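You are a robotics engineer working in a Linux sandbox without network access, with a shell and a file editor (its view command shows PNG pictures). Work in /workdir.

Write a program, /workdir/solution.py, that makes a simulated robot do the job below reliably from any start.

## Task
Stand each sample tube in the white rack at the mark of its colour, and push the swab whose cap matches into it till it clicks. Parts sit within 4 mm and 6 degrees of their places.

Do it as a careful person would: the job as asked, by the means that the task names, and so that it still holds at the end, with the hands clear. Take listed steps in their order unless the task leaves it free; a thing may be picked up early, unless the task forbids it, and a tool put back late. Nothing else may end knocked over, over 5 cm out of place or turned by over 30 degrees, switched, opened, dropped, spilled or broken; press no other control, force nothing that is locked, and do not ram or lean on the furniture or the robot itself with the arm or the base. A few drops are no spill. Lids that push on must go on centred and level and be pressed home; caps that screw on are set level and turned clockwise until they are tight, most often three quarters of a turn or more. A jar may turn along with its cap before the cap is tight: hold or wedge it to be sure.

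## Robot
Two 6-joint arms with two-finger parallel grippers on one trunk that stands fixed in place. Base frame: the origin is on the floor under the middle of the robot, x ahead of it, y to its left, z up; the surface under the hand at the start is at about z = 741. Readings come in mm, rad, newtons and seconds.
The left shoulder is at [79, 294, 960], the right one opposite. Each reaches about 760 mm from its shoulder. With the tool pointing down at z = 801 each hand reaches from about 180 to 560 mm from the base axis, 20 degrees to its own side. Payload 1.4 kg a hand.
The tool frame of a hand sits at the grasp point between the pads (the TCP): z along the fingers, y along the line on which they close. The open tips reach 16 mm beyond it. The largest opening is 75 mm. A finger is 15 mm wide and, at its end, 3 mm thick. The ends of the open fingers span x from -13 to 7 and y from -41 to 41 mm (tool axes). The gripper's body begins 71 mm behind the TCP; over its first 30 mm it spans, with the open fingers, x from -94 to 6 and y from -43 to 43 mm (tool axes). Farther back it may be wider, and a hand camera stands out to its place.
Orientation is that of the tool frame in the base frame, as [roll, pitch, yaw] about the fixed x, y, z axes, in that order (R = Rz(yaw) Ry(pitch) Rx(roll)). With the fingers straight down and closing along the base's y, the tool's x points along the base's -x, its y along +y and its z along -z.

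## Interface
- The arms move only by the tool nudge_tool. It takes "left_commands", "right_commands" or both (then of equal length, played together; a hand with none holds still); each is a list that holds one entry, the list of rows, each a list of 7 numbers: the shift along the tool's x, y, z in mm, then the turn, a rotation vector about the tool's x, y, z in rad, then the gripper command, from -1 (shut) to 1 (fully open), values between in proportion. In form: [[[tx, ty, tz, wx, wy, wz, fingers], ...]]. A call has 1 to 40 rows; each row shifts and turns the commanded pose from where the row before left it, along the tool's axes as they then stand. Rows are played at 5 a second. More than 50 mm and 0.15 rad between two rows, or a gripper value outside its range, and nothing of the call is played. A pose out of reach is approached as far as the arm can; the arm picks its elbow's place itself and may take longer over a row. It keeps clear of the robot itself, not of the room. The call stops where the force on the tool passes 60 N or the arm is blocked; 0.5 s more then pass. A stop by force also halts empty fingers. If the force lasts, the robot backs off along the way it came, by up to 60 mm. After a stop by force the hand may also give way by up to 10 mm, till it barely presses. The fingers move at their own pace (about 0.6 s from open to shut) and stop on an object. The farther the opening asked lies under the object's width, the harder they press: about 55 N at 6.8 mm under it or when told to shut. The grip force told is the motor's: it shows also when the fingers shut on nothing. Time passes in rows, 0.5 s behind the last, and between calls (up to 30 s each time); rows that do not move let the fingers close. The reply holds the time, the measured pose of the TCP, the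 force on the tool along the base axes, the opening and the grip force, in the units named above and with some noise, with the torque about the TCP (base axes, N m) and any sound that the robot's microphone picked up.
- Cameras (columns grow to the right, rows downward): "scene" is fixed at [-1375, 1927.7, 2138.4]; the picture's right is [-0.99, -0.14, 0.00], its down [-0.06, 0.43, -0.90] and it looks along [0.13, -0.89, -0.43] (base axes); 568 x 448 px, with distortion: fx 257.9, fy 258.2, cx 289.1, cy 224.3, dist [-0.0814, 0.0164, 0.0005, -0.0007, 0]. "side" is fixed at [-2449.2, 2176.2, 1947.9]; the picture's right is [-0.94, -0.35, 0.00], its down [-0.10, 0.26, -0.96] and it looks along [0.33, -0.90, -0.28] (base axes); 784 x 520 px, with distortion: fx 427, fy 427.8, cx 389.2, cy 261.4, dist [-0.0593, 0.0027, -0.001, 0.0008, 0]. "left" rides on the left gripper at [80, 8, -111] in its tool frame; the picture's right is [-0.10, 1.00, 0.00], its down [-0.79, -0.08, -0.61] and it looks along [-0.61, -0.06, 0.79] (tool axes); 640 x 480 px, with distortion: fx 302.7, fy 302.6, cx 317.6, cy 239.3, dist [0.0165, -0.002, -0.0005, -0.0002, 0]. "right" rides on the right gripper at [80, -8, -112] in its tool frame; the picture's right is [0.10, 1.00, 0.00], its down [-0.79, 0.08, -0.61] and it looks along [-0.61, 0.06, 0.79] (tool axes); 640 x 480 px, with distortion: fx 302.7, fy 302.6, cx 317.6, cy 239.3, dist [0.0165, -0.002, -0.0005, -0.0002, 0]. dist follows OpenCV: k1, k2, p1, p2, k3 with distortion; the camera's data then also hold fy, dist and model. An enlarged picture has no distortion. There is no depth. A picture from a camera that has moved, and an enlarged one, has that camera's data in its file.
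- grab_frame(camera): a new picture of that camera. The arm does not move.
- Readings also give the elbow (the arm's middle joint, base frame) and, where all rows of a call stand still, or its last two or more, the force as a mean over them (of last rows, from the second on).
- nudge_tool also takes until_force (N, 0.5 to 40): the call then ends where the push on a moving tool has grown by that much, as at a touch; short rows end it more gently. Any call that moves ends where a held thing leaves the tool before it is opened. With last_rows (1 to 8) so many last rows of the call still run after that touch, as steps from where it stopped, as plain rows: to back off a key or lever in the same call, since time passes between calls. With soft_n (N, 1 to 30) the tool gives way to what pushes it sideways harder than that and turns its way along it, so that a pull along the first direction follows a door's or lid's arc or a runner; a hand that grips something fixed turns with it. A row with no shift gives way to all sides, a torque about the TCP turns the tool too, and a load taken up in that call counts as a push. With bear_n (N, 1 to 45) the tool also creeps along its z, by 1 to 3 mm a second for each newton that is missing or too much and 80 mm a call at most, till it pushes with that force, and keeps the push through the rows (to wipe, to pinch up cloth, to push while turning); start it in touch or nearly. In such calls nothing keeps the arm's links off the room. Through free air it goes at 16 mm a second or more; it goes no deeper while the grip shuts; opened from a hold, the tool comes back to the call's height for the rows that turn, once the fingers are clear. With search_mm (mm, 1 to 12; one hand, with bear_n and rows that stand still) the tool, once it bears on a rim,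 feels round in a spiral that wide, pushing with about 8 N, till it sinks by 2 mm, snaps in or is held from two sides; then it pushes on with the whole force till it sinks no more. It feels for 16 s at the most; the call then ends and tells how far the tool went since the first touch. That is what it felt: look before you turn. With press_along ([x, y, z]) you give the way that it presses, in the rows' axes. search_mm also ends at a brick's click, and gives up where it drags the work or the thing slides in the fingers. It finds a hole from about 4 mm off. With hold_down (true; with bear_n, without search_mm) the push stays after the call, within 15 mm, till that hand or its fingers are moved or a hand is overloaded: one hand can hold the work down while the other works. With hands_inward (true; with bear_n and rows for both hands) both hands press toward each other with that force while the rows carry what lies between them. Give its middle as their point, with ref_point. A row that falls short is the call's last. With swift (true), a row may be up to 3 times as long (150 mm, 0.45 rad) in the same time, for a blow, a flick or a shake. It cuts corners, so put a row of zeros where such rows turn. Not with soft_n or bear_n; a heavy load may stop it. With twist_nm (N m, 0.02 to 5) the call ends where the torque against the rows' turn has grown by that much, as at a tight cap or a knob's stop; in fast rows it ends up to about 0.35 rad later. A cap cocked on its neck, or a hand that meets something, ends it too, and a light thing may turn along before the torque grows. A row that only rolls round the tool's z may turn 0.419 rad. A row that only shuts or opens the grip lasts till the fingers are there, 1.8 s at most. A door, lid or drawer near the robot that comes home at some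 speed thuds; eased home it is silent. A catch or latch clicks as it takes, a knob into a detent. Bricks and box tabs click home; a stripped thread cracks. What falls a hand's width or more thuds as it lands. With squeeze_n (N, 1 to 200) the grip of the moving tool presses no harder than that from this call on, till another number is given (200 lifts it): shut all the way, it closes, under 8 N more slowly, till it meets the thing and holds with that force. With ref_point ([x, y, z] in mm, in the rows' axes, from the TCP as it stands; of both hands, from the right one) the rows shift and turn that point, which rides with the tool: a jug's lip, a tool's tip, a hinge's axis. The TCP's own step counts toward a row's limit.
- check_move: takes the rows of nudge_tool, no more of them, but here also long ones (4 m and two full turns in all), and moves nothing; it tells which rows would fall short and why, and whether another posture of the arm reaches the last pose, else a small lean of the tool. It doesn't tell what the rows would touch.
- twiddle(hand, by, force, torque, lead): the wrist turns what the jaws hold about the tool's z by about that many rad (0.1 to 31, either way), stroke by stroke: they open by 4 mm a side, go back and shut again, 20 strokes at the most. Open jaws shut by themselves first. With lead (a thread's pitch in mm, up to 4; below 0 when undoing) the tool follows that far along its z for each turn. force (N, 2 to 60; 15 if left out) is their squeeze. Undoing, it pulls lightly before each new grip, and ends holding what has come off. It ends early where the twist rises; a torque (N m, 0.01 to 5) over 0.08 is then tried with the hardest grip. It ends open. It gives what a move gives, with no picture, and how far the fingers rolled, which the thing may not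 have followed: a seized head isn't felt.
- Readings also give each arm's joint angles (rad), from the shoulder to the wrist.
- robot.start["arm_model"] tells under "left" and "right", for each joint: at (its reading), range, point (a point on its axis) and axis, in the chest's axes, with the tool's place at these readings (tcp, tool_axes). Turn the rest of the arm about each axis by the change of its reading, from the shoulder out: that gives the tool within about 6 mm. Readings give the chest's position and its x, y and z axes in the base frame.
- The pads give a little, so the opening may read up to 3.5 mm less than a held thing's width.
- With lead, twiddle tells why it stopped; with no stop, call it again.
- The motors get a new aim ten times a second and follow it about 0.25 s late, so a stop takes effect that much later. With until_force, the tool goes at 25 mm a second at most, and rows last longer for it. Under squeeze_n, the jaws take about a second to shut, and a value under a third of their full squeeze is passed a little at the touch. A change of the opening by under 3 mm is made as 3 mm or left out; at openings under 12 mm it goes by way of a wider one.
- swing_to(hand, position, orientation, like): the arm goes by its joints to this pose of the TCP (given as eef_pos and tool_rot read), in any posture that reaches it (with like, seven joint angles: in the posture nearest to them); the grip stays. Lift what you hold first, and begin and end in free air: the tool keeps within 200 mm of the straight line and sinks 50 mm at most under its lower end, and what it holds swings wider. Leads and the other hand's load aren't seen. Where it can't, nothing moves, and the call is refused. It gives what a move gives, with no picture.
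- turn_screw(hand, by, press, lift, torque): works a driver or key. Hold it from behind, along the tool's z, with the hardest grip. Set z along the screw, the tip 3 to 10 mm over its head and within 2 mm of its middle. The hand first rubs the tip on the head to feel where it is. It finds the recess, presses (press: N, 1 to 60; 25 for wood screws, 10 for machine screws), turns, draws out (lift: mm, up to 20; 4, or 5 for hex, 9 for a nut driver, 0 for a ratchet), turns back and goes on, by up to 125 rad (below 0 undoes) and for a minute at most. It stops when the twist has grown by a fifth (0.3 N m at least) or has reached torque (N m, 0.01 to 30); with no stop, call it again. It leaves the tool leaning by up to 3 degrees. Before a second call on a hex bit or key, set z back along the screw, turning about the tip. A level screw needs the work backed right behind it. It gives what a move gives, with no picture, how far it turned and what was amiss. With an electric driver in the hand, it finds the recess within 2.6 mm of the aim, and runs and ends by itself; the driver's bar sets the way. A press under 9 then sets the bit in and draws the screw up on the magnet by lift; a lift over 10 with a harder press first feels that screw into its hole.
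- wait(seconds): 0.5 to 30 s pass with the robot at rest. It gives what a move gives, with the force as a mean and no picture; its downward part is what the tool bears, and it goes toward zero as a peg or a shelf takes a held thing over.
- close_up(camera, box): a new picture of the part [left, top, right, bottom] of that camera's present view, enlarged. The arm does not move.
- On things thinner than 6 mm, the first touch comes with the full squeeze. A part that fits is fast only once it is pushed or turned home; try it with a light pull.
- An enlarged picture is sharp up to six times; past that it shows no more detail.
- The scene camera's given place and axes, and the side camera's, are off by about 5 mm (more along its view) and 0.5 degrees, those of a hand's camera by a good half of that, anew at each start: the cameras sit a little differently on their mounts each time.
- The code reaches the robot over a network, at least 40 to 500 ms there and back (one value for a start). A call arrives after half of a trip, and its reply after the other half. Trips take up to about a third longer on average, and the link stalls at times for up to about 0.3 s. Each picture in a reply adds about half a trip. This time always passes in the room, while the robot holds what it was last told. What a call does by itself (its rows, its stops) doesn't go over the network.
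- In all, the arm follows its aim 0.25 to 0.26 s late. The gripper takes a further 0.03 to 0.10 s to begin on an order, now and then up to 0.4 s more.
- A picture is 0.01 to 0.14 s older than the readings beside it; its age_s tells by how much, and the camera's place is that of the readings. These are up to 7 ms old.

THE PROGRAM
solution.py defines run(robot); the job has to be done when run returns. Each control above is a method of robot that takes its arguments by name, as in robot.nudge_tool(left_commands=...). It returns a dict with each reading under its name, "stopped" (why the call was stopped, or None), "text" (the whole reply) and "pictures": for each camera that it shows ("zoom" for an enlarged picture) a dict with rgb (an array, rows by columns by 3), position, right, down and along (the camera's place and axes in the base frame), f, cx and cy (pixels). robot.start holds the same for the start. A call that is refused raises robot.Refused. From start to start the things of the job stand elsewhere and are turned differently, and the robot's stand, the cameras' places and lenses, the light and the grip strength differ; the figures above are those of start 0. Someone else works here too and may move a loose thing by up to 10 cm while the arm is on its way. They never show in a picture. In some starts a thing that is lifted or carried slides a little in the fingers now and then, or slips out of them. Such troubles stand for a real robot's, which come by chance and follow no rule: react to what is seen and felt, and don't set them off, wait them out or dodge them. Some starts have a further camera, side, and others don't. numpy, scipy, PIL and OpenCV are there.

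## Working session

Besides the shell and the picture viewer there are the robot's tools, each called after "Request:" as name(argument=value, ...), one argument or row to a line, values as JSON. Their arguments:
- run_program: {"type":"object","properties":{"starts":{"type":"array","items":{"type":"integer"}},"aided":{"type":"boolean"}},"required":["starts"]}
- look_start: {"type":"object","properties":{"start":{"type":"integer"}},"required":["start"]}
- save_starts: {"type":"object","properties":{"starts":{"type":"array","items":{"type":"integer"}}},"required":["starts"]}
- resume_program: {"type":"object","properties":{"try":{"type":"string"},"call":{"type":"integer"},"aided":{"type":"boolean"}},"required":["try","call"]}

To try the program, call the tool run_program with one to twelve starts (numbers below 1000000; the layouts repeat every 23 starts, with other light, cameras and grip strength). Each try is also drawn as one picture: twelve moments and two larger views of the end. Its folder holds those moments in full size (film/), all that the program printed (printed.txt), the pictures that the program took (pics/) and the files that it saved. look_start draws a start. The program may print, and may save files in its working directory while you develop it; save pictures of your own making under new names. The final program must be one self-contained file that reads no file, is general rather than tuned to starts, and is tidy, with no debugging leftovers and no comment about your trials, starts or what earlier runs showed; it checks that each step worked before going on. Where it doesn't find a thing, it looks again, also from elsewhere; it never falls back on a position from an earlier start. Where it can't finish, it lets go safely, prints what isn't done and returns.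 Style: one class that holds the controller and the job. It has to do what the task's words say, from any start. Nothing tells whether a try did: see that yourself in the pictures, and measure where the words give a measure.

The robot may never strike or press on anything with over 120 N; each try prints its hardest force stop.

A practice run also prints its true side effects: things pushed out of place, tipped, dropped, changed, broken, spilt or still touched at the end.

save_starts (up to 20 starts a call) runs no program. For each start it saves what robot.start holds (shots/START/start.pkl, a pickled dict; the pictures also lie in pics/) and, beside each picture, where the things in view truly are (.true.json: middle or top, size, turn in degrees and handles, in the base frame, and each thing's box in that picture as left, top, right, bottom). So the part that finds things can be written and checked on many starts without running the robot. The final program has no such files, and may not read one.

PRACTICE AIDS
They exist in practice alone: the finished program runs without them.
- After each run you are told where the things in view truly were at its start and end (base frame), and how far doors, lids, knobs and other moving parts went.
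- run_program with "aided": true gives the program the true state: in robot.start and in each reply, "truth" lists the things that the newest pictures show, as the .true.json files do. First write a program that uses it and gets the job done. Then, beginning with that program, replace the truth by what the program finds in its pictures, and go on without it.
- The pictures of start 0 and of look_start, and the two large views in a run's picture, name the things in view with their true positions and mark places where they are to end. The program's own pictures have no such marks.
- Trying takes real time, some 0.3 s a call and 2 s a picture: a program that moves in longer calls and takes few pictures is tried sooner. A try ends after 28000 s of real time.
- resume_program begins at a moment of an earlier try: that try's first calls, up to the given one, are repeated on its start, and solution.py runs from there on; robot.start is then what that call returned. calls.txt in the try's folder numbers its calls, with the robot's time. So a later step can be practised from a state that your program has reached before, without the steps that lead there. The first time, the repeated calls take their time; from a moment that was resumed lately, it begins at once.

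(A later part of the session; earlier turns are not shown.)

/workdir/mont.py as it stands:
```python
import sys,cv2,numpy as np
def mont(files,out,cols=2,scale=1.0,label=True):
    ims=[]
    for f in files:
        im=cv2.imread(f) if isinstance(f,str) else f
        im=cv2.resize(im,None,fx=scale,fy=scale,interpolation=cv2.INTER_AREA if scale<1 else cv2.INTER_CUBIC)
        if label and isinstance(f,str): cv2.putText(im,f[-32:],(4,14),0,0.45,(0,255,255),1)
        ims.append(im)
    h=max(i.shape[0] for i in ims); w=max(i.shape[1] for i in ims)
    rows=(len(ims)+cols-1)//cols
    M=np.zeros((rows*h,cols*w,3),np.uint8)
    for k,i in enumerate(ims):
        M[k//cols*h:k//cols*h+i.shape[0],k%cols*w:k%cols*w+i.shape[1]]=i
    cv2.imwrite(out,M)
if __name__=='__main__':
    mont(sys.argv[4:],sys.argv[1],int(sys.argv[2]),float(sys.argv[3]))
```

```bash
cd /workdir; cat > devlib.py <<'E'
import numpy as np, cv2, pickle, time
from scipy.spatial.transform import Rotation as Rot
np.set_printoptions(precision=2, suppress=True, linewidth=160)
def Rz(a): return Rot.from_euler('z',a,degrees=True).as_matrix()
def Ry(a): return Rot.from_euler('y',a,degrees=True).as_matrix()
def Rx(a): return Rot.from_euler('x',a,degrees=True).as_matrix()
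DOWN=np.diag([-1.,1,-1])
class Dev:
    def __init__(s,robot):
        s.r=robot; s.last=robot.start; s.log=[]; s.g={'left':1.,'right':1.}
        s.rec('start',{},robot.start)
    def rec(s,name,kw,o):
        d={k:v for k,v in o.items() if k!='pictures'}
        d['pictures']={c:{a:(cv2.imencode('.png',b[:,:,::-1])[1] if a=='rgb' else b) for a,b in p.items()} for c,p in (o.get('pictures') or {}).items()}
        s.log.append((name,kw,d))
    def call(s,name,**kw):
        o=getattr(s.r,name)(**kw); s.rec(name,kw,o)
        if 'left_eef_pos' in o: s.last=o
        return o
    def save(s): pickle.dump(s.log,open('log.pkl','wb'))
    def pose(s,h): return np.array(s.last[h+'_eef_pos']),Rot.from_euler('xyz',s.last[h+'_tool_rot']).as_matrix()
    def rows(s,h,p,R,step=30,ang=0.12,g=None):
        p0,R0=s.pose(h); rv=Rot.from_matrix(R0.T@R).as_rotvec(); d=np.array(p)-p0
        n=int(max(1,np.ceil(np.linalg.norm(d)/step),np.ceil(np.linalg.norm(rv)/ang)))
        if g is not None: s.g[h]=g
        out=[];Rc=R0
        for i in range(n):
            out.append([*map(float,Rc.T@d/n),*map(float,rv/n),s.g[h]]); Rc=Rc@Rot.from_rotvec(rv/n).as_matrix()
        return out
    def move(s,h,p,R,step=30,g=None,**kw):
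        rows=s.rows(h,p,R,step,g=g)
        o=s.call('nudge_tool',**{h+'_commands':[rows]},**kw)
        p1,R1=s.pose(h)
        print(h,'aim',np.array(p),'err',p1-p,np.degrees(Rot.from_matrix(R1@R.T).as_rotvec()),'F',o[h+'_ft_force'],'t',o['time_s'],o['stopped'],list(o.get('pictures') or {}))
        return o
E
cat > e1.py <<'E'
def run(robot):
    d=Dev(robot)
    try:
        o=d.move('left',[380,100,1000],DOWN); print(o['text'])
        o=d.call('grab_frame',camera='left'); print(o['text'],o.keys())
        o=d.move('left',[380,100,1000],DOWN)
        o=d.move('left',[380,100,1000],DOWN)
        o=d.move('left',[380,110,1000],Ry(-35)@DOWN)
        o=d.call('grab_frame',camera='left')
        o=d.call('close_up',camera='left',box=[160,0,480,240]); print(o['text'],o['pictures']['zoom']['rgb'].shape)
        o=d.move('left',[380,110,1000],Ry(-60)@DOWN)
        o=d.call('grab_frame',camera='left')
        o=d.call('close_up',camera='left',box=[160,0,480,240])
        o=d.move('left',[450,80,900],DOWN)
        o=d.call('grab_frame',camera='left')
        o=d.call('close_up',camera='left',box=[160,0,480,240])
        o=d.move('left',[420,290,900],DOWN)
        o=d.call('grab_frame',camera='left')
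        o=d.call('close_up',camera='left',box=[160,0,480,240])
        o=d.move('right',[430,-180,920],DOWN)
        o=d.call('grab_frame',camera='right')
        o=d.call('close_up',camera='right',box=[160,0,480,240])
        o=d.move('right',[400,-180,920],Rz(60)@DOWN)
        o=d.call('grab_frame',camera='right')
        o=d.call('close_up',camera='right',box=[160,0,480,240])
    finally: d.save()
E
cat devlib.py e1.py > solution.py
```

```text
(no output)
```

Request:
run_program(
  starts=[0],
  aided=true,
)

```text
start 0: the program ran to its end; ended at 21 s after 22 calls; force stops 0; side effects: none; picture: runs/002_start0/film.png
truly, at the start (base frame, mm): red banded tube middle [429.0, 282.0, 791.0], turned -128.0 degrees; yellow banded tube middle [329.0, 359.0, 791.0], turned -128.0 degrees; green banded tube middle [463.0, 256.0, 791.0], turned -128.0 degrees; blue banded tube middle [362.0, 334.0, 791.0], turned -128.0 degrees; purple banded tube middle [396.0, 308.0, 791.0], turned -128.0 degrees; red capped swab middle [362.0, -188.0, 800.0], turned -84.0 degrees; yellow capped swab middle [488.0, -176.0, 800.0], turned -84.0 degrees; green capped swab middle [404.0, -184.0, 800.0], turned -84.0 degrees; blue capped swab middle [320.0, -192.0, 800.0], turned -84.0 degrees; purple capped swab middle [446.0, -180.0, 800.0], turned -84.0 degrees; grey tube block middle [396.0, 308.0, 756.0], turned -128.0 degrees; sample swab leaflet middle [645.0, 119.0, 874.0], turned -85.0 degrees; swab stand middle [404.0, -184.0, 783.0], turned -84.0 degrees; teal swab middle [497.0, 455.0, 756.0], turned -5.0 degrees; teal swab middle [499.0, 480.0, 756.0], turned -5.0 degrees; oil stained swab middle [501.0, 506.0, 756.0], turned -5.0 degrees
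truly, at the end (base frame, mm): red banded tube middle [429.0, 282.0, 791.0], turned -128.0 degrees; yellow banded tube middle [329.0, 359.0, 791.0], turned -128.0 degrees; green banded tube middle [463.0, 256.0, 791.0], turned -128.0 degrees; blue banded tube middle [362.0, 334.0, 791.0], turned -128.0 degrees; purple banded tube middle [396.0, 308.0, 791.0], turned -128.0 degrees; red capped swab middle [362.0, -188.0, 800.0], turned -84.0 degrees; yellow capped swab middle [488.0, -176.0, 800.0], turned -84.0 degrees; green capped swab middle [404.0, -184.0, 800.0], turned -84.0 degrees; blue capped swab middle [320.0, -192.0, 800.0], turned -84.0 degrees; purple capped swab middle [446.0, -180.0, 800.0], turned -84.0 degrees; swab stand middle [404.0, -184.0, 783.0], turned -84.0 degrees; grey tube block middle [396.0, 308.0, 756.0], turned -128.0 degrees; teal swab middle [497.0, 455.0, 756.0], turned -5.0 degrees; teal swab middle [499.0, 480.0, 756.0], turned -5.0 degrees; oil stained swab middle [501.0, 506.0, 756.0], turned -5.0 degrees; teal swab middle [503.0, 531.0, 756.0], turned -5.0 degrees
left aim [ 380  100 1000] err [-2.2  7.4 -3.3] [-0.5  -1.31 -0.78] F [-5.7, 2.6, -1.4] t 1.5 None []
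time_s: 1.5
left_eef_pos: [377.8, 107.4, 996.7]
left_tool_rot: [-3.133, 0.023, 3.128]
left_ft_force: [-5.7, 2.6, -1.4]
left_torque: [-0.05, -0.03, -0.04]
left_gripper_width: 74.9
left_finger_force: 0.0
left_joint angles: [0.492, 0.548, 0.0, 1.052, 1.517, 1.574, 0.478]
left_elbow: [199.0, 226.0, 1185.1]
left hand out of reach, approached as far as the arm can: row 4 (row 4: joint 4 at its end (1 is at the shoulder); short by 10.0 mm and 0.0 rad)
right_eef_pos: [289.5, -416.1, 996.4]
right_tool_rot: [-3.136, -0.007, 3.13]
right_ft_force: [-0.2, -0.2, 0.5]
right_torque: [0.0, 0.0, 0.0]
right_gripper_width: 74.9
right_finger_force: 0.0
right_joint angles: [-0.4, 0.099, 0.0, 1.656, 1.389, 1.578, -0.387]
right_elbow: [103.1, -318.0, 1223.2]
left joints allow a turn about the tool's z of: [0.349, -1.571]
chest position: [0.0, 0.0, 960.0]
chest axes: [[1.0, 0.0, 0.0], [0.0, 1.0, 0.0], [0.0, 0.0, 1.0]]
taken dict_keys(['stopped', 'text', 'taken', 'truth', 'pictures'])
left aim [ 380  100 1000] err [-3.5  7.9 -3.7] [-0.32 -0.8  -0.49] F [-6.1, 2.1, -2.3] t 2.7 None []
left aim [ 380  100 1000] err [-2.8  6.2 -4.1] [-0.38 -0.91 -0.61] F [-4.7, 3.3, -2.9] t 3.6 None []
left aim [ 380  110 1000] err [-9.6  2.8 -4.1] [0.85 3.08 0.06] F [2.4, -1.4, 1.8] t 5.4 None []
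2.01 times; it has an f, cx and cy of its own (480, 640, 3)
left aim [ 380  110 1000] err [ 5.6 -2.5  0.5] [-0.67 -1.32  0.75] F [2.7, -3.0, 0.7] t 7.9 None []
left aim [450  80 900] err [15.2 -2.7  3.9] [-0.47 -4.07  0.59] F [-5.3, 1.3, -1.2] t 11.0 None []
left aim [420 290 900] err [-9.7  3.   2.9] [0.6  3.5  0.19] F [5.4, -0.5, 0.0] t 13.9 None []
right aim [ 430 -180  920] err [1.2 0.1 1. ] [ 0.5  -0.63  1.01] F [-5.3, 0.0, -1.5] t 17.2 None []
right aim [ 400 -180  920] err [-3.6  1.4 -1.9] [-0.33  1.45 -2.68] F [4.5, 1.8, -0.1] t 20.4 None []
```

```bash
cd /workdir; ls -R runs/002_start0; cat runs/002_start0/calls.txt | cut -c1-200; python3 mont.py tmp/m1.png 3 1 $(ls runs/002_start0/pics/*.png | grep -v 000_ | head -9)
```

```text
runs/002_start0:
calls.txt
film
film.png
log.pkl
pics
printed.txt
solution.py

runs/002_start0/film:
00_0s.png
01_0s.png
02_5s.png
03_5s.png
04_5s.png
05_11s.png
06_11s.png
07_17s.png
08_17s.png
09_17s.png
10_21s.png
11_21s.png

runs/002_start0/pics:
000_left.json
000_left.png
000_right.json
000_right.png
000_scene.json
000_scene.png
000_side.json
000_side.png
002_left.json
002_left.png
007_left.json
007_left.png
008_zoom.json
008_zoom.png
010_left.json
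010_left.png
011_zoom.json
011_zoom.png
014_left.json
014_left.png
015_zoom.json
015_zoom.png
017_left.json
017_left.png
018_zoom.json
018_zoom.png
021_right.json
021_right.png
022_zoom.json
022_zoom.png
024_right.json
024_right.png
025_zoom.json
025_zoom.png
1 1.5 s nudge_tool
2 1.7 s grab_frame
3 2.7 s nudge_tool
4 3.6 s nudge_tool
5 5.4 s nudge_tool
6 5.5 s grab_frame
7 5.9 s close_up
8 7.9 s nudge_tool
9 8.1 s grab_frame
10 8.4 s close_up
11 11.0 s nudge_tool
12 11.2 s grab_frame
13 11.5 s close_up
14 13.9 s nudge_tool
15 14.1 s grab_frame
16 14.4 s close_up
17 17.2 s nudge_tool
18 17.5 s grab_frame
19 17.8 s close_up
20 20.4 s nudge_tool
21 20.6 s grab_frame
22 20.9 s close_up
```

View /workdir/runs/002_start0/film.png

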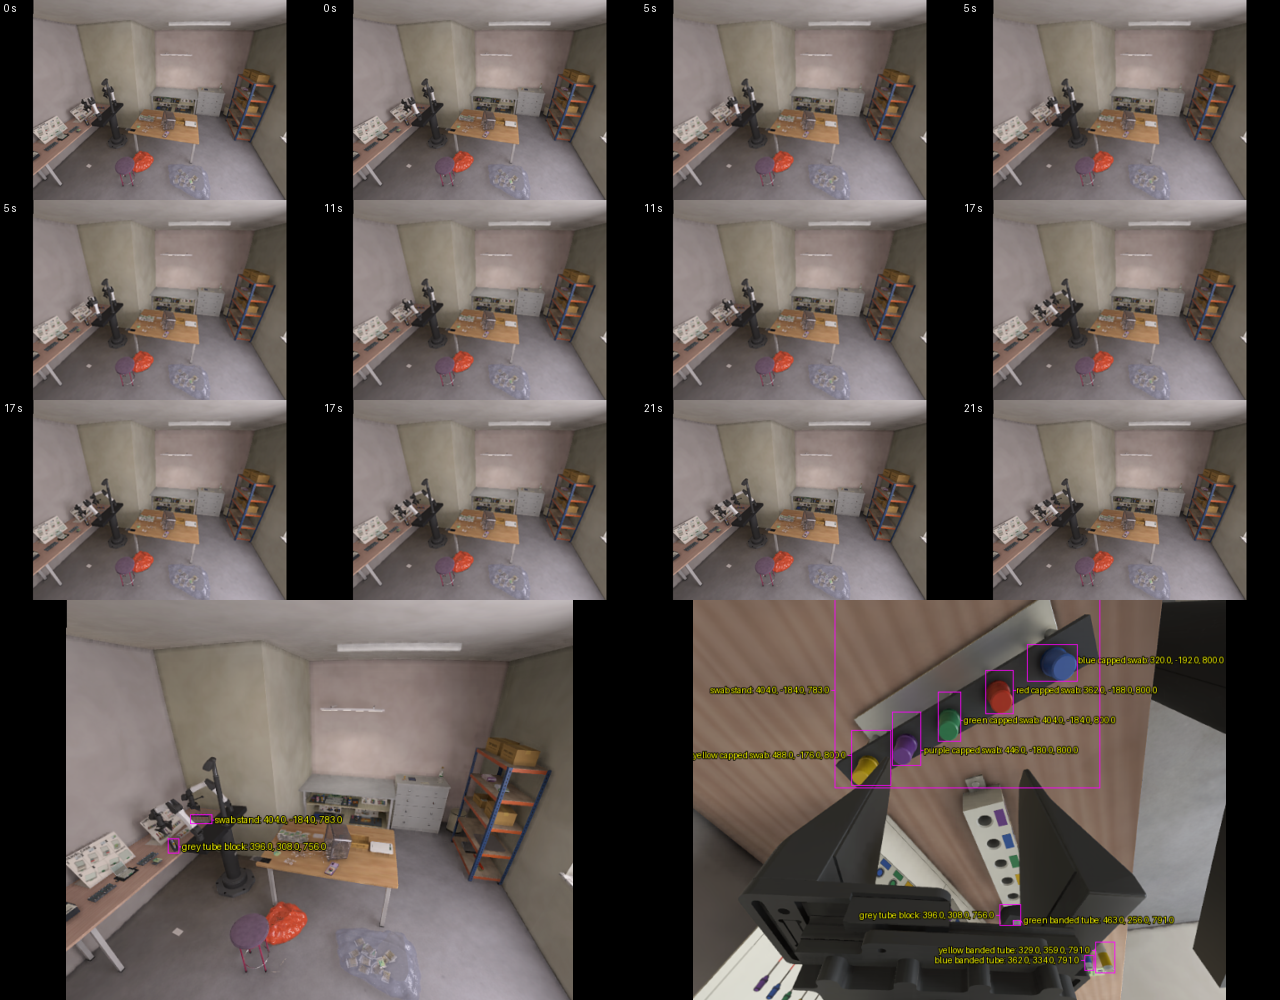

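View /workdir/tmp/m1.png

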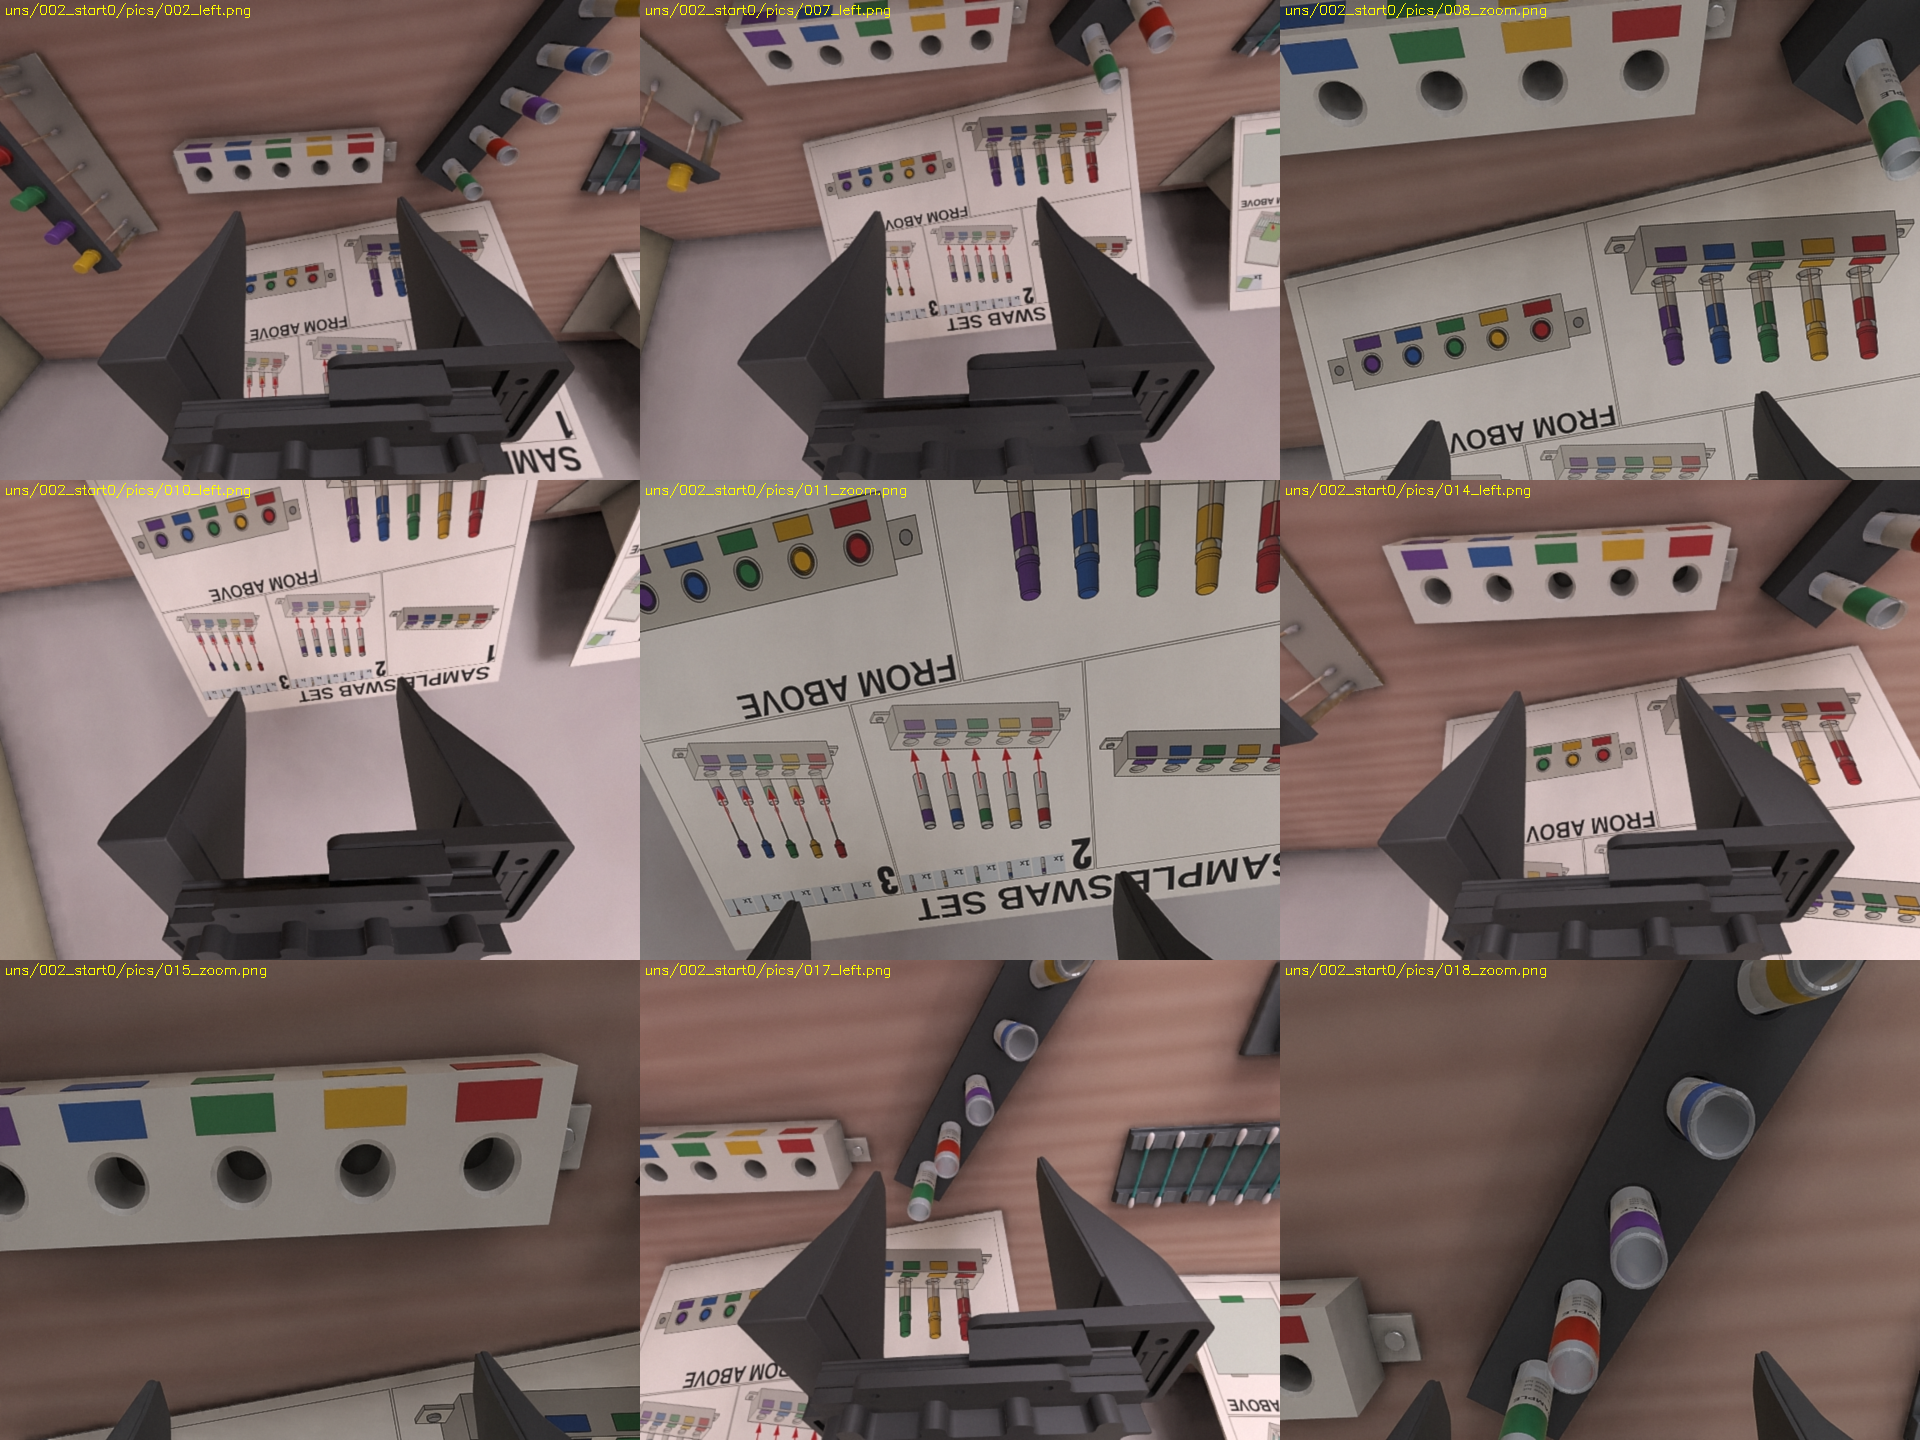

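```bash
cd /workdir; python3 mont.py tmp/m1.png 2 1.3 runs/002_start0/pics/02[1245]*.png; python3 -c "
import pickle
L=pickle.load(open('runs/002_start0/log.pkl','rb'))
for n,kw,o in L:
    if n=='nudge_tool': print([l for l in o['text'].split('\n') if not any(k in l for k in ['chest','elbow','torque','finger','width','ft_force'])])
print(L[2][2]['truth'][:2]); print(L[7][2]['pictures']['zoom'].keys(), {k:v for k,v in L[7][2]['pictures']['zoom'].items() if k!='rgb'})
print(L[1][2].keys())
"
```

```text
['time_s: 1.5', 'left_eef_pos: [377.8, 107.4, 996.7]', 'left_tool_rot: [-3.133, 0.023, 3.128]', 'left_joint angles: [0.492, 0.548, 0.0, 1.052, 1.517, 1.574, 0.478]', 'left hand out of reach, approached as far as the arm can: row 4 (row 4: joint 4 at its end (1 is at the shoulder); short by 10.0 mm and 0.0 rad)', 'right_eef_pos: [289.5, -416.1, 996.4]', 'right_tool_rot: [-3.136, -0.007, 3.13]', 'right_joint angles: [-0.4, 0.099, 0.0, 1.656, 1.389, 1.578, -0.387]', "left joints allow a turn about the tool's z of: [0.349, -1.571]"]
['time_s: 2.7', 'left_eef_pos: [376.5, 107.9, 996.3]', 'left_tool_rot: [-3.136, 0.014, 3.133]', 'left_joint angles: [0.49, 0.552, 0.0, 1.051, 1.524, 1.573, 0.482]', 'left hand out of reach, approached as far as the arm can: row 1 (row 1: joint 4 at its end (1 is at the shoulder); short by 8.0 mm and 0.035 rad)', 'right_eef_pos: [289.5, -416.1, 996.4]', 'right_tool_rot: [-3.136, -0.007, 3.13]', 'right_joint angles: [-0.4, 0.099, 0.0, 1.656, 1.389, 1.578, -0.387]', "left joints allow a turn about the tool's z of: [0.349, -1.571]"]
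['time_s: 3.6', 'left_eef_pos: [377.2, 106.2, 995.9]', 'left_tool_rot: [-3.135, 0.016, 3.131]', 'left_joint angles: [0.494, 0.555, 0.0, 1.047, 1.524, 1.573, 0.483]', 'left hand out of reach, approached as far as the arm can: row 1 (row 1: joint 4 at its end (1 is at the shoulder); short by 8.0 mm and 0.017 rad)', 'right_eef_pos: [289.5, -416.1, 996.4]', 'right_tool_rot: [-3.136, -0.007, 3.13]', 'right_joint angles: [-0.4, 0.099, 0.0, 1.656, 1.389, 1.578, -0.387]', "left joints allow a turn about the tool's z of: [0.175, -1.571]"]
['time_s: 5.4', 'left_eef_pos: [370.4, 112.8, 995.9]', 'left_tool_rot: [3.124, 0.557, 3.133]', 'left_joint angles: [0.63, 0.063, 0.0, 1.737, 0.883, 1.899, 0.55]', 'right_eef_pos: [289.5, -416.1, 996.4]', 'right_tool_rot: [-3.136, -0.007, 3.13]', 'right_joint angles: [-0.4, 0.099, 0.0, 1.656, 1.389, 1.578, -0.387]', "left joints allow a turn about the tool's z of: [2.793, -1.396]"]
['time_s: 7.9', 'left_eef_pos: [385.6, 107.5, 1000.5]', 'left_tool_rot: [-3.117, 1.07, -3.107]', 'left_joint angles: [0.764, -0.176, 0.0, 2.211, 0.187, 2.229, 0.45]', 'right_eef_pos: [289.5, -416.1, 996.4]', 'right_tool_rot: [-3.136, -0.007, 3.13]', 'right_joint angles: [-0.4, 0.099, 0.0, 1.656, 1.389, 1.578, -0.387]', "left joints allow a turn about the tool's z of: [2.618, -1.571]"]
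['time_s: 11.0', 'left_eef_pos: [465.2, 77.3, 903.9]', 'left_tool_rot: [-3.133, 0.071, -3.131]', 'left_joint angles: [0.468, 0.949, 0.0, 0.731, 1.393, 1.595, 0.476]', 'right_eef_pos: [289.5, -416.1, 996.4]', 'right_tool_rot: [-3.136, -0.007, 3.13]', 'right_joint angles: [-0.4, 0.099, 0.0, 1.656, 1.389, 1.578, -0.387]', "left joints allow a turn about the tool's z of: [2.618, -1.571]"]
['time_s: 13.9', 'left_eef_pos: [410.3, 293.0, 902.9]', 'left_tool_rot: [3.131, -0.061, -3.138]', 'left_joint angles: [0.021, 0.562, 0.0, 1.422, 1.218, 1.58, 0.026]', 'right_eef_pos: [289.5, -416.1, 996.4]', 'right_tool_rot: [-3.136, -0.007, 3.13]', 'right_joint angles: [-0.4, 0.099, 0.0, 1.656, 1.389, 1.578, -0.387]', "left joints allow a turn about the tool's z of: [2.094, -2.094]"]
['time_s: 17.2', 'left_eef_pos: [410.6, 293.8, 902.8]', 'left_tool_rot: [3.131, -0.059, 3.135]', 'left_joint angles: [0.021, 0.56, 0.0, 1.424, 1.216, 1.58, 0.014]', 'right_eef_pos: [431.2, -179.9, 921.0]', 'right_tool_rot: [3.133, 0.011, -3.124]', 'right_joint angles: [0.281, 0.637, 0.0, 1.215, 1.276, 1.564, 0.264]', "right joints allow a turn about the tool's z of: [1.745, -2.443]"]
['time_s: 20.4', 'left_eef_pos: [410.6, 293.7, 902.8]', 'left_tool_rot: [3.131, -0.059, 3.135]', 'left_joint angles: [0.021, 0.56, 0.0, 1.424, 1.216, 1.58, 0.014]', 'right_eef_pos: [396.4, -178.6, 918.1]', 'right_tool_rot: [3.123, -0.018, -2.141]', 'right_joint angles: [0.412, 0.513, 0.0, 1.426, 1.227, 1.564, -0.588]', "right joints allow a turn about the tool's z of: [2.793, -1.396]"]
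[{'name': 'red banded tube', 'centre': [429.0, 282.0, 791.0], 'size': [17.0, 17.0, 90.0], 'yaw': -128.0, 'tilt': 0, 'foot_top_z': [746.0, 836.0]}, {'name': 'yellow banded tube', 'centre': [329.0, 359.0, 791.0], 'size': [17.0, 17.0, 90.0], 'yaw': -128.0, 'tilt': 0, 'foot_top_z': [746.0, 836.0]}]
dict_keys(['position', 'right', 'down', 'along', 'f', 'cx', 'cy', 'age_s', 'rgb']) {'position': array([ 249.1,  116.5, 1046.1]), 'right': array([0.0761, 0.9953, 0.0601]), 'down': array([ 0.3152, -0.0813,  0.9456]), 'along': array([ 0.946 , -0.053 , -0.3199]), 'f': 608.2, 'cx': 315.1, 'cy': 477.2, 'age_s': 0.043}
dict_keys(['stopped', 'text', 'time_s', 'left_eef_pos', 'left_tool_rot', 'left_ft_force', 'left_torque', 'left_gripper_width', 'left_finger_force', 'left_joint angles', 'left_elbow', 'left hand out of reach, approached as far as the arm can', 'right_eef_pos', 'right_tool_rot', 'right_ft_force', 'right_torque', 'right_gripper_width', 'right_finger_force', 'right_joint angles', 'right_elbow', "left joints allow a turn about the tool's z of", 'chest position', 'chest axes', 'truth', 'pictures'])
```

View /workdir/tmp/m1.png

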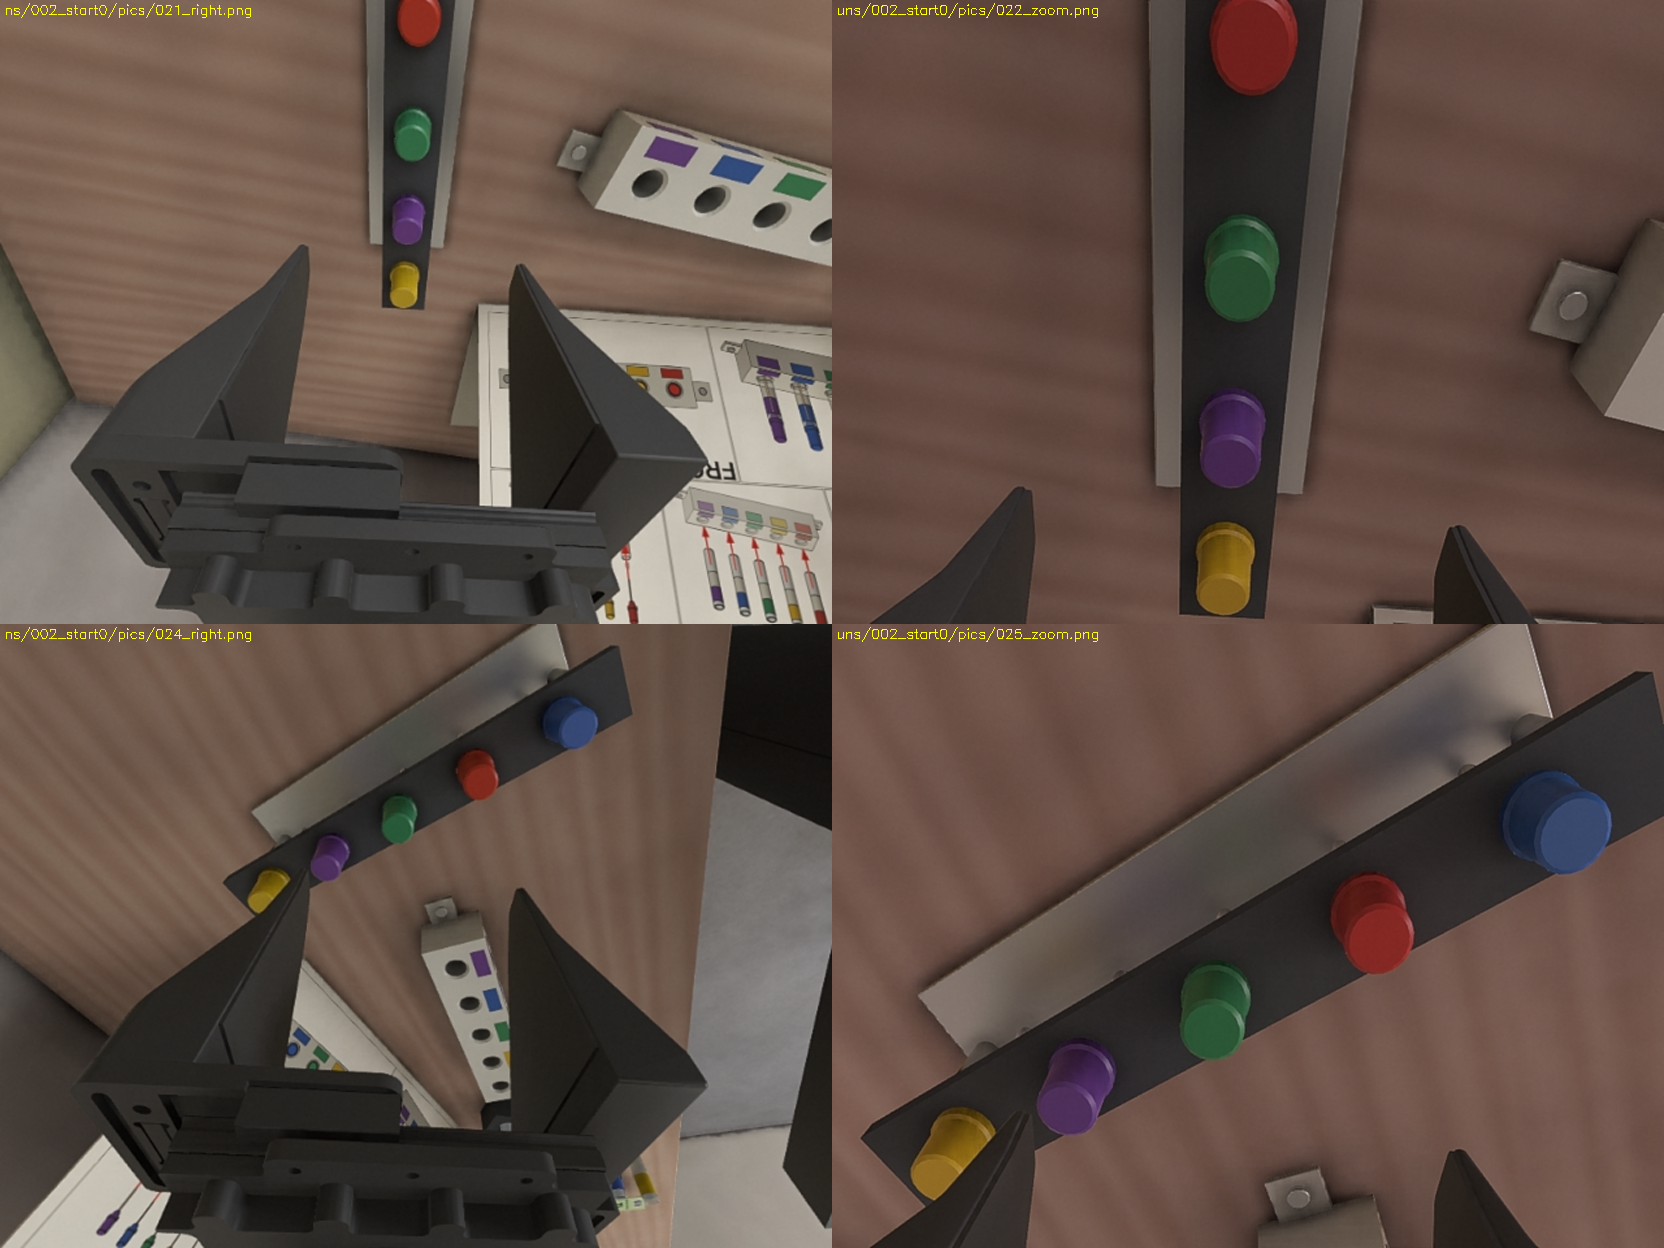

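```bash
cd /workdir; cat > kin.py <<'E'
import numpy as np
from scipy.spatial.transform import Rotation as Rot
np.set_printoptions(precision=2, suppress=True, linewidth=170)
J=[0,1,3,4,5,6]
def rotv(v):
    t=np.linalg.norm(v)
    if t<1e-12: return np.eye(3)
    k=np.asarray(v)/t; K=np.array([[0,-k[2],k[1]],[k[2],0,-k[0]],[-k[1],k[0],0]])
    return np.eye(3)+np.sin(t)*K+(1-np.cos(t))*K@K
def logr(R): return Rot.from_matrix(R).as_rotvec()
class Kin:
    def __init__(s,start,h):
        m=start['arm_model'][h]; c=np.array(start['chest position'])
        s.at=np.array(m['at'])[J]; s.rng=np.array(m['range'])[J]; s.pt=np.array(m['point'])[J]+c
        s.ax=np.array(m['axis'])[J]; s.ax/=np.linalg.norm(s.ax,axis=1)[:,None]
        s.p0=np.array(m['tcp'])+c; s.R0=Rot.from_matrix(np.array(m['tool_axes']).T).as_matrix()
    def fk(s,q,jac=False):
        R=np.eye(3); t=np.zeros(3); A=[];P=[]
        for i in range(6):
            A.append(R@s.ax[i]); P.append(R@s.pt[i]+t)
            Ri=rotv(s.ax[i]*(q[i]-s.at[i])); t=t+R@(s.pt[i]-Ri@s.pt[i]); R=R@Ri
        p=R@s.p0+t; Rt=R@s.R0
        if jac:
            A=np.array(A);P=np.array(P)
            return p,Rt,np.vstack([np.cross(A,p-P).T,A.T])
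        return p,Rt
    def ik(s,p,R,q=None,margin=0.):
        q=(s.at if q is None else q).copy()
        for it in range(60):
            p1,R1,Jm=s.fk(q,True); e=np.r_[p-p1,200*logr(R@R1.T)]; Jm[3:]*=200
            if np.linalg.norm(e)<0.01: break
            dq=np.linalg.solve(Jm.T@Jm+20*np.eye(6),Jm.T@e); dq*=min(1,0.4/np.abs(dq).max())
            q=np.clip(q+dq,s.rng[:,0]+margin,s.rng[:,1]-margin)
        return q,np.linalg.norm(e)
def pose(o,h): return np.array(o[h+'_eef_pos']),Rot.from_euler('xyz',o[h+'_tool_rot']).as_matrix()
def joints(o,h): return np.array(o[h+'_joint angles'])[J]
E
python3 -c "
from kin import *
import pickle
L=pickle.load(open('runs/002_start0/log.pkl','rb'))
K={h:Kin(L[0][2],h) for h in ['left','right']}
for n,kw,o in L:
    if 'left_eef_pos' in o:
      last=o
      for h in K:
        p,R=K[h].fk(joints(o,h)); p1,R1=pose(o,h)
        print(n,h,p1-p,np.degrees(logr(R1@R.T)))
    for c,pic in o['pictures'].items():
        if c in K:
            p1,R1=pose(last,c); print('   cam',c,R1.T@(pic['position']-p1),R1.T@pic['right'],R1.T@pic['along'])
"
```

```text
start left [ 0.25  0.37 -0.14] [0.06 0.04 0.02]
start right [ 0.04  0.21 -0.3 ] [0.01 0.   0.02]
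   cam right [  79.68   -7.52 -111.26] [ 0.1  1.  -0. ] [-0.61  0.06  0.79]
   cam left [  79.77    7.2  -110.7 ] [-0.1  1.   0. ] [-0.61 -0.06  0.79]
nudge_tool left [ 0.14 -0.04 -0.22] [-0.01  0.02  0.01]
nudge_tool right [ 0.04  0.21 -0.4 ] [0.01 0.12 0.08]
   cam left [  80.28    7.12 -111.34] [-0.1  1.  -0. ] [-0.6  -0.06  0.8 ]
nudge_tool left [-0.26 -0.49  0.31] [-0.05 -0.   -0.04]
nudge_tool right [ 0.04  0.21 -0.4 ] [0.01 0.12 0.08]
nudge_tool left [ 0.45 -0.47  0.11] [-0.08 -0.07  0.02]
nudge_tool right [ 0.04  0.21 -0.4 ] [0.01 0.12 0.08]
nudge_tool left [ 0.01 -0.33  0.41] [-0.01 -0.01 -0.05]
nudge_tool right [ 0.04  0.21 -0.4 ] [0.01 0.12 0.08]
   cam left [  77.34    5.14 -107.35] [-0.09  1.    0.  ] [-0.63 -0.06  0.78]
nudge_tool left [-0.42 -0.12 -0.2 ] [ 0.01  0.03 -0.06]
nudge_tool right [ 0.04  0.21 -0.4 ] [0.01 0.12 0.08]
   cam left [  79.87    6.46 -109.88] [-0.1  1.   0. ] [-0.61 -0.06  0.79]
nudge_tool left [0.1  0.08 0.03] [0.07 0.06 0.08]
nudge_tool right [ 0.04  0.21 -0.4 ] [0.01 0.12 0.08]
   cam left [  82.63    8.57 -115.43] [-0.1   0.99 -0.  ] [-0.59 -0.06  0.81]
nudge_tool left [-0.33 -0.1   0.13] [-0.01  0.05 -0.08]
nudge_tool right [ 0.04  0.21 -0.4 ] [0.01 0.12 0.08]
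   cam left [  79.56    8.13 -110.48] [-0.1   0.99 -0.  ] [-0.61 -0.06  0.79]
nudge_tool left [-0.06  0.17 -0.14] [0.03 0.04 0.02]
nudge_tool right [ 0.13 -0.12 -0.16] [-0.09  0.02  0.03]
   cam right [  80.02   -6.61 -112.05] [ 0.09  1.   -0.  ] [-0.61  0.06  0.79]
nudge_tool left [-0.06  0.07 -0.14] [0.03 0.04 0.02]
nudge_tool right [-0.3  -0.4  -0.26] [-0.09  0.02  0.03]
   cam right [  79.27   -9.35 -111.18] [ 0.11  0.99 -0.  ] [-0.61  0.07  0.79]
```

```bash
cd /workdir; cat > devlib.py <<'E'
import cv2, pickle, time
def Rz(a): return Rot.from_euler('z',a,degrees=True).as_matrix()
def Ry(a): return Rot.from_euler('y',a,degrees=True).as_matrix()
def Rx(a): return Rot.from_euler('x',a,degrees=True).as_matrix()
DOWN=np.diag([-1.,1,-1])
def ori(yaw,tilt,roll=0): return Rz(yaw)@Ry(-tilt)@Rx(roll)@DOWN
class Dev:
    def __init__(s,robot):
        s.r=robot; s.last=robot.start; s.log=[]; s.g={'left':1.,'right':1.}
        s.K={h:Kin(robot.start,h) for h in s.g}
        s.cmd={h:pose(robot.start,h) for h in s.g}; s.qc={h:joints(robot.start,h) for h in s.g}
        s.rec('start',{},robot.start)
    def rec(s,name,kw,o):
        d={k:v for k,v in o.items() if k!='pictures'}
        d['pictures']={c:{a:(cv2.imencode('.png',b[:,:,::-1])[1] if a=='rgb' else b) for a,b in p.items()} for c,p in (o.get('pictures') or {}).items()}
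        d['qc']={h:q.copy() for h,q in s.qc.items()}
        s.log.append((name,kw,d))
    def call(s,name,**kw):
        o=getattr(s.r,name)(**kw); s.rec(name,kw,o)
        if 'left_eef_pos' in o: s.last=o
        return o
    def save(s): pickle.dump(s.log,open('log.pkl','wb'))
    def rows(s,h,p,R,step=30,ang=0.12,g=None):
        p0,R0=s.cmd[h]; rv=logr(R0.T@R); d=np.array(p)-p0
        n=int(max(1,np.ceil(np.linalg.norm(d)/step),np.ceil(np.linalg.norm(rv)/ang)))
        if g is not None: s.g[h]=g
        out=[];Rc=R0
        for i in range(n):
            out.append([*map(float,Rc.T@d/n),*map(float,rv/n),s.g[h]]); Rc=Rc@rotv(rv/n)
            s.qc[h],e=s.K[h].ik(p0+d*(i+1)/n,Rc,s.qc[h])
            if e>1: print('IK short',e)
        s.cmd[h]=(np.array(p,float),R)
        return out
    def show(s,h,tag=''):
        o=s.last; p1,R1=pose(o,h); p,R=s.cmd[h]
        print(tag,h,'t',o['time_s'],'err',p1-p,np.degrees(logr(R1@R.T)),'dq',np.degrees(joints(o,h)-s.qc[h]),'F',o[h+'_ft_force'],o['stopped'] or '','SHORT' if 'out of reach' in o['text'] else '')
    def move(s,h,p,R,step=30,g=None,hold=0,**kw):
        rows=s.rows(h,p,R,step,g=g)
        rows+=[[0.]*6+[s.g[h]]]*hold
        o=s.call('nudge_tool',**{h+'_commands':[rows]},**kw)
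        s.show(h,'move')
        return o
    def wait(s,h,t):
        s.call('wait',seconds=t); s.show(h,'wait')
E
cat > e2.py <<'E'
def run(robot):
    d=Dev(robot); h='left'
    try:
        P=np.array([430,120,920.])
        d.move(h,P,ori(-20,25))
        for t in [.5,.5,1,2,4,8]: d.wait(h,t)
        d.move(h,P,ori(-20,0))
        for t in [.5,.5,1,2,4,8]: d.wait(h,t)
        d.move(h,P,ori(-20,20))
        for t in [.5,2]: d.wait(h,t)
        for ax in range(3):
            for sg in [1]*6+[-1]*6:
                P=P+np.eye(3)[ax]*1.5*sg
                d.move(h,P,ori(-20,20),hold=2)
        for dv in [(30,0,0),(-30,0,0),(0,30,0),(0,-30,0),(0,0,-30),(0,0,30)]:
            P=P+dv
            d.move(h,P,ori(-20,20),step=5); d.wait(h,1)
    finally: d.save()
E
cat kin.py devlib.py e2.py > solution.py
```

```text
(no output)
```

Request:
run_program(
  starts=[0],
)

```text
start 0: the program ran to its end; ended at 117 s after 65 calls; force stops 0; side effects: none; picture: runs/003_start0/film.png
truly, at the start (base frame, mm): red banded tube middle [429.0, 282.0, 791.0], turned -128.0 degrees; yellow banded tube middle [329.0, 359.0, 791.0], turned -128.0 degrees; green banded tube middle [463.0, 256.0, 791.0], turned -128.0 degrees; blue banded tube middle [362.0, 334.0, 791.0], turned -128.0 degrees; purple banded tube middle [396.0, 308.0, 791.0], turned -128.0 degrees; red capped swab middle [362.0, -188.0, 800.0], turned -84.0 degrees; yellow capped swab middle [488.0, -176.0, 800.0], turned -84.0 degrees; green capped swab middle [404.0, -184.0, 800.0], turned -84.0 degrees; blue capped swab middle [320.0, -192.0, 800.0], turned -84.0 degrees; purple capped swab middle [446.0, -180.0, 800.0], turned -84.0 degrees; grey tube block middle [396.0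, 308.0, 756.0], turned -128.0 degrees; sample swab leaflet middle [645.0, 119.0, 874.0], turned -85.0 degrees; swab stand middle [404.0, -184.0, 783.0], turned -84.0 degrees; teal swab middle [497.0, 455.0, 756.0], turned -5.0 degrees; teal swab middle [499.0, 480.0, 756.0], turned -5.0 degrees; oil stained swab middle [501.0, 506.0, 756.0], turned -5.0 degrees
truly, at the end (base frame, mm): red banded tube middle [429.0, 282.0, 791.0], turned -128.0 degrees; yellow banded tube middle [329.0, 359.0, 791.0], turned -128.0 degrees; green banded tube middle [463.0, 256.0, 791.0], turned -128.0 degrees; blue banded tube middle [362.0, 334.0, 791.0], turned -128.0 degrees; purple banded tube middle [396.0, 308.0, 791.0], turned -128.0 degrees; red capped swab middle [362.0, -188.0, 800.0], turned -84.0 degrees; yellow capped swab middle [488.0, -176.0, 800.0], turned -84.0 degrees; green capped swab middle [404.0, -184.0, 800.0], turned -84.0 degrees; blue capped swab middle [320.0, -192.0, 800.0], turned -84.0 degrees; purple capped swab middle [446.0, -180.0, 800.0], turned -84.0 degrees; sample swab leaflet middle [645.0, 119.0, 874.0], turned -85.0 degrees; grey tube block middle [396.0, 308.0, 756.0], turned -128.0 degrees; swab stand middle [404.0, -184.0, 783.0], turned -84.0 degrees; teal swab middle [497.0, 455.0, 756.0], turned -5.0 degrees; teal swab middle [499.0, 480.0, 756.0], turned -5.0 degrees; oil stained swab middle [501.0, 506.0, 756.0], turned -5.0 degrees
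rr [ 0.5 -1.  -0.2] [-0.32 -0.31 -0.39] dq [-0.   -0.28  0.53 -0.72 -0.32 -0.31] F [-3.5, 2.4, -1.7]  
move left t 86.6 err [ 1.2 -1.1  0.6] [-0.36 -0.41 -0.39] dq [-0.   -0.23  0.29 -0.53 -0.32 -0.31] F [-4.5, 2.6, -1.5]  
move left t 87.9 err [ 0.7 -1.1 -0.2] [-0.32 -0.31 -0.33] dq [-0.   -0.19  0.34 -0.69 -0.32 -0.31] F [-2.9, 2.5, -1.6]  
move left t 89.2 err [ 0.2 -0.6  0.6] [-0.3  -0.25 -0.33] dq [-0.06 -0.24  0.29 -0.36 -0.32 -0.31] F [2.3, -0.9, 0.9]  
move left t 90.5 err [ 0.2 -0.6  1.7] [-0.26 -0.14 -0.39] dq [-0.06 -0.28  0.01 -0.04 -0.32 -0.31] F [1.1, -0.6, 1.8]  
move left t 91.8 err [-1.4  0.3  1.2] [-0.16  0.12 -0.33] dq [-0.06 -0.33  0.14  0.29 -0.32 -0.31] F [0.6, 0.4, 1.1]  
move left t 93.1 err [-1.5  0.2  1.9] [-0.16  0.12 -0.33] dq [-0.   -0.39  0.04  0.32 -0.32 -0.31] F [0.7, 0.0, 2.6]  
move left t 94.4 err [-2.4  0.   1.5] [-0.12  0.23 -0.33] dq [-0.   -0.32  0.17  0.42 -0.32 -0.31] F [-2.4, 1.6, -0.3]  
move left t 95.7 err [-2.4  0.2  1.3] [-0.16  0.12 -0.33] dq [-0.   -0.38  0.25  0.28 -0.32 -0.31] F [-1.7, 0.7, 0.4]  
move left t 97.6 err [ 1.2 -1.2  1.6] [-0.35 -0.72  0.45] dq [ 0.13 -0.47  0.45 -0.81  0.18  0.57] F [-6.0, 2.2, -1.0]  
wait left t 99.2 err [ 0.8 -0.9  1. ] [-0.24 -0.58  0.47] dq [ 0.13 -0.41  0.45 -0.58  0.18  0.46] F [-5.2, 2.1, -1.1]  
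move left t 101.2 err [-2.2  0.3 -1.8] [ 0.16  0.68 -0.4 ] dq [-0.    0.19  0.02  0.45 -0.32 -0.43] F [5.6, -2.7, 0.7]  
wait left t 102.9 err [-1.9  0.1 -1.7] [ 0.12  0.57 -0.4 ] dq [-0.    0.19  0.02  0.34 -0.32 -0.31] F [5.5, -2.4, 0.1]  
move left t 104.8 err [-2.5  0.7 -2.3] [0.47 0.57 0.57] dq [0.24 0.14 0.27 0.29 0.54 0.66] F [4.7, -1.6, 1.0]  
wait left t 106.5 err [-2.3  0.5 -2.3] [0.5  0.49 0.54] dq [0.24 0.14 0.27 0.29 0.48 0.55] F [0.9, -0.6, -0.8]  
move left t 108.3 err [ 0.5 -1.2  1.3] [-0.47 -0.56 -0.47] dq [-0.   -0.49  0.42 -0.63 -0.43 -0.43] F [-2.9, 3.0, -1.6]  
wait left t 110.0 err [ 0.4 -1.   1.3] [-0.45 -0.5  -0.35] dq [-0.   -0.38  0.42 -0.63 -0.32 -0.31] F [-4.7, 3.2, -0.6]  
move left t 112.0 err [-2.3  0.3  1.3] [-0.08  0.34 -0.39] dq [-0.   -0.25  0.06  0.51 -0.32 -0.31] F [0.8, 0.4, 1.8]  
wait left t 113.7 err [-1.3 -0.2  0.9] [-0.14  0.18 -0.39] dq [-0.   -0.25  0.12  0.23 -0.32 -0.31] F [1.4, -0.7, 1.1]  
move left t 115.6 err [ 1.6 -1.6 -2.4] [-0.28 -0.2  -0.39] dq [-0.    0.19  0.25 -0.86 -0.32 -0.31] F [0.7, 0.1, -1.3]  
wait left t 117.3 err [ 0.8 -1.3 -2.5] [-0.22 -0.04 -0.39] dq [-0.    0.19  0.25 -0.63 -0.32 -0.31] F [0.5, 0.3, -2.1]
```

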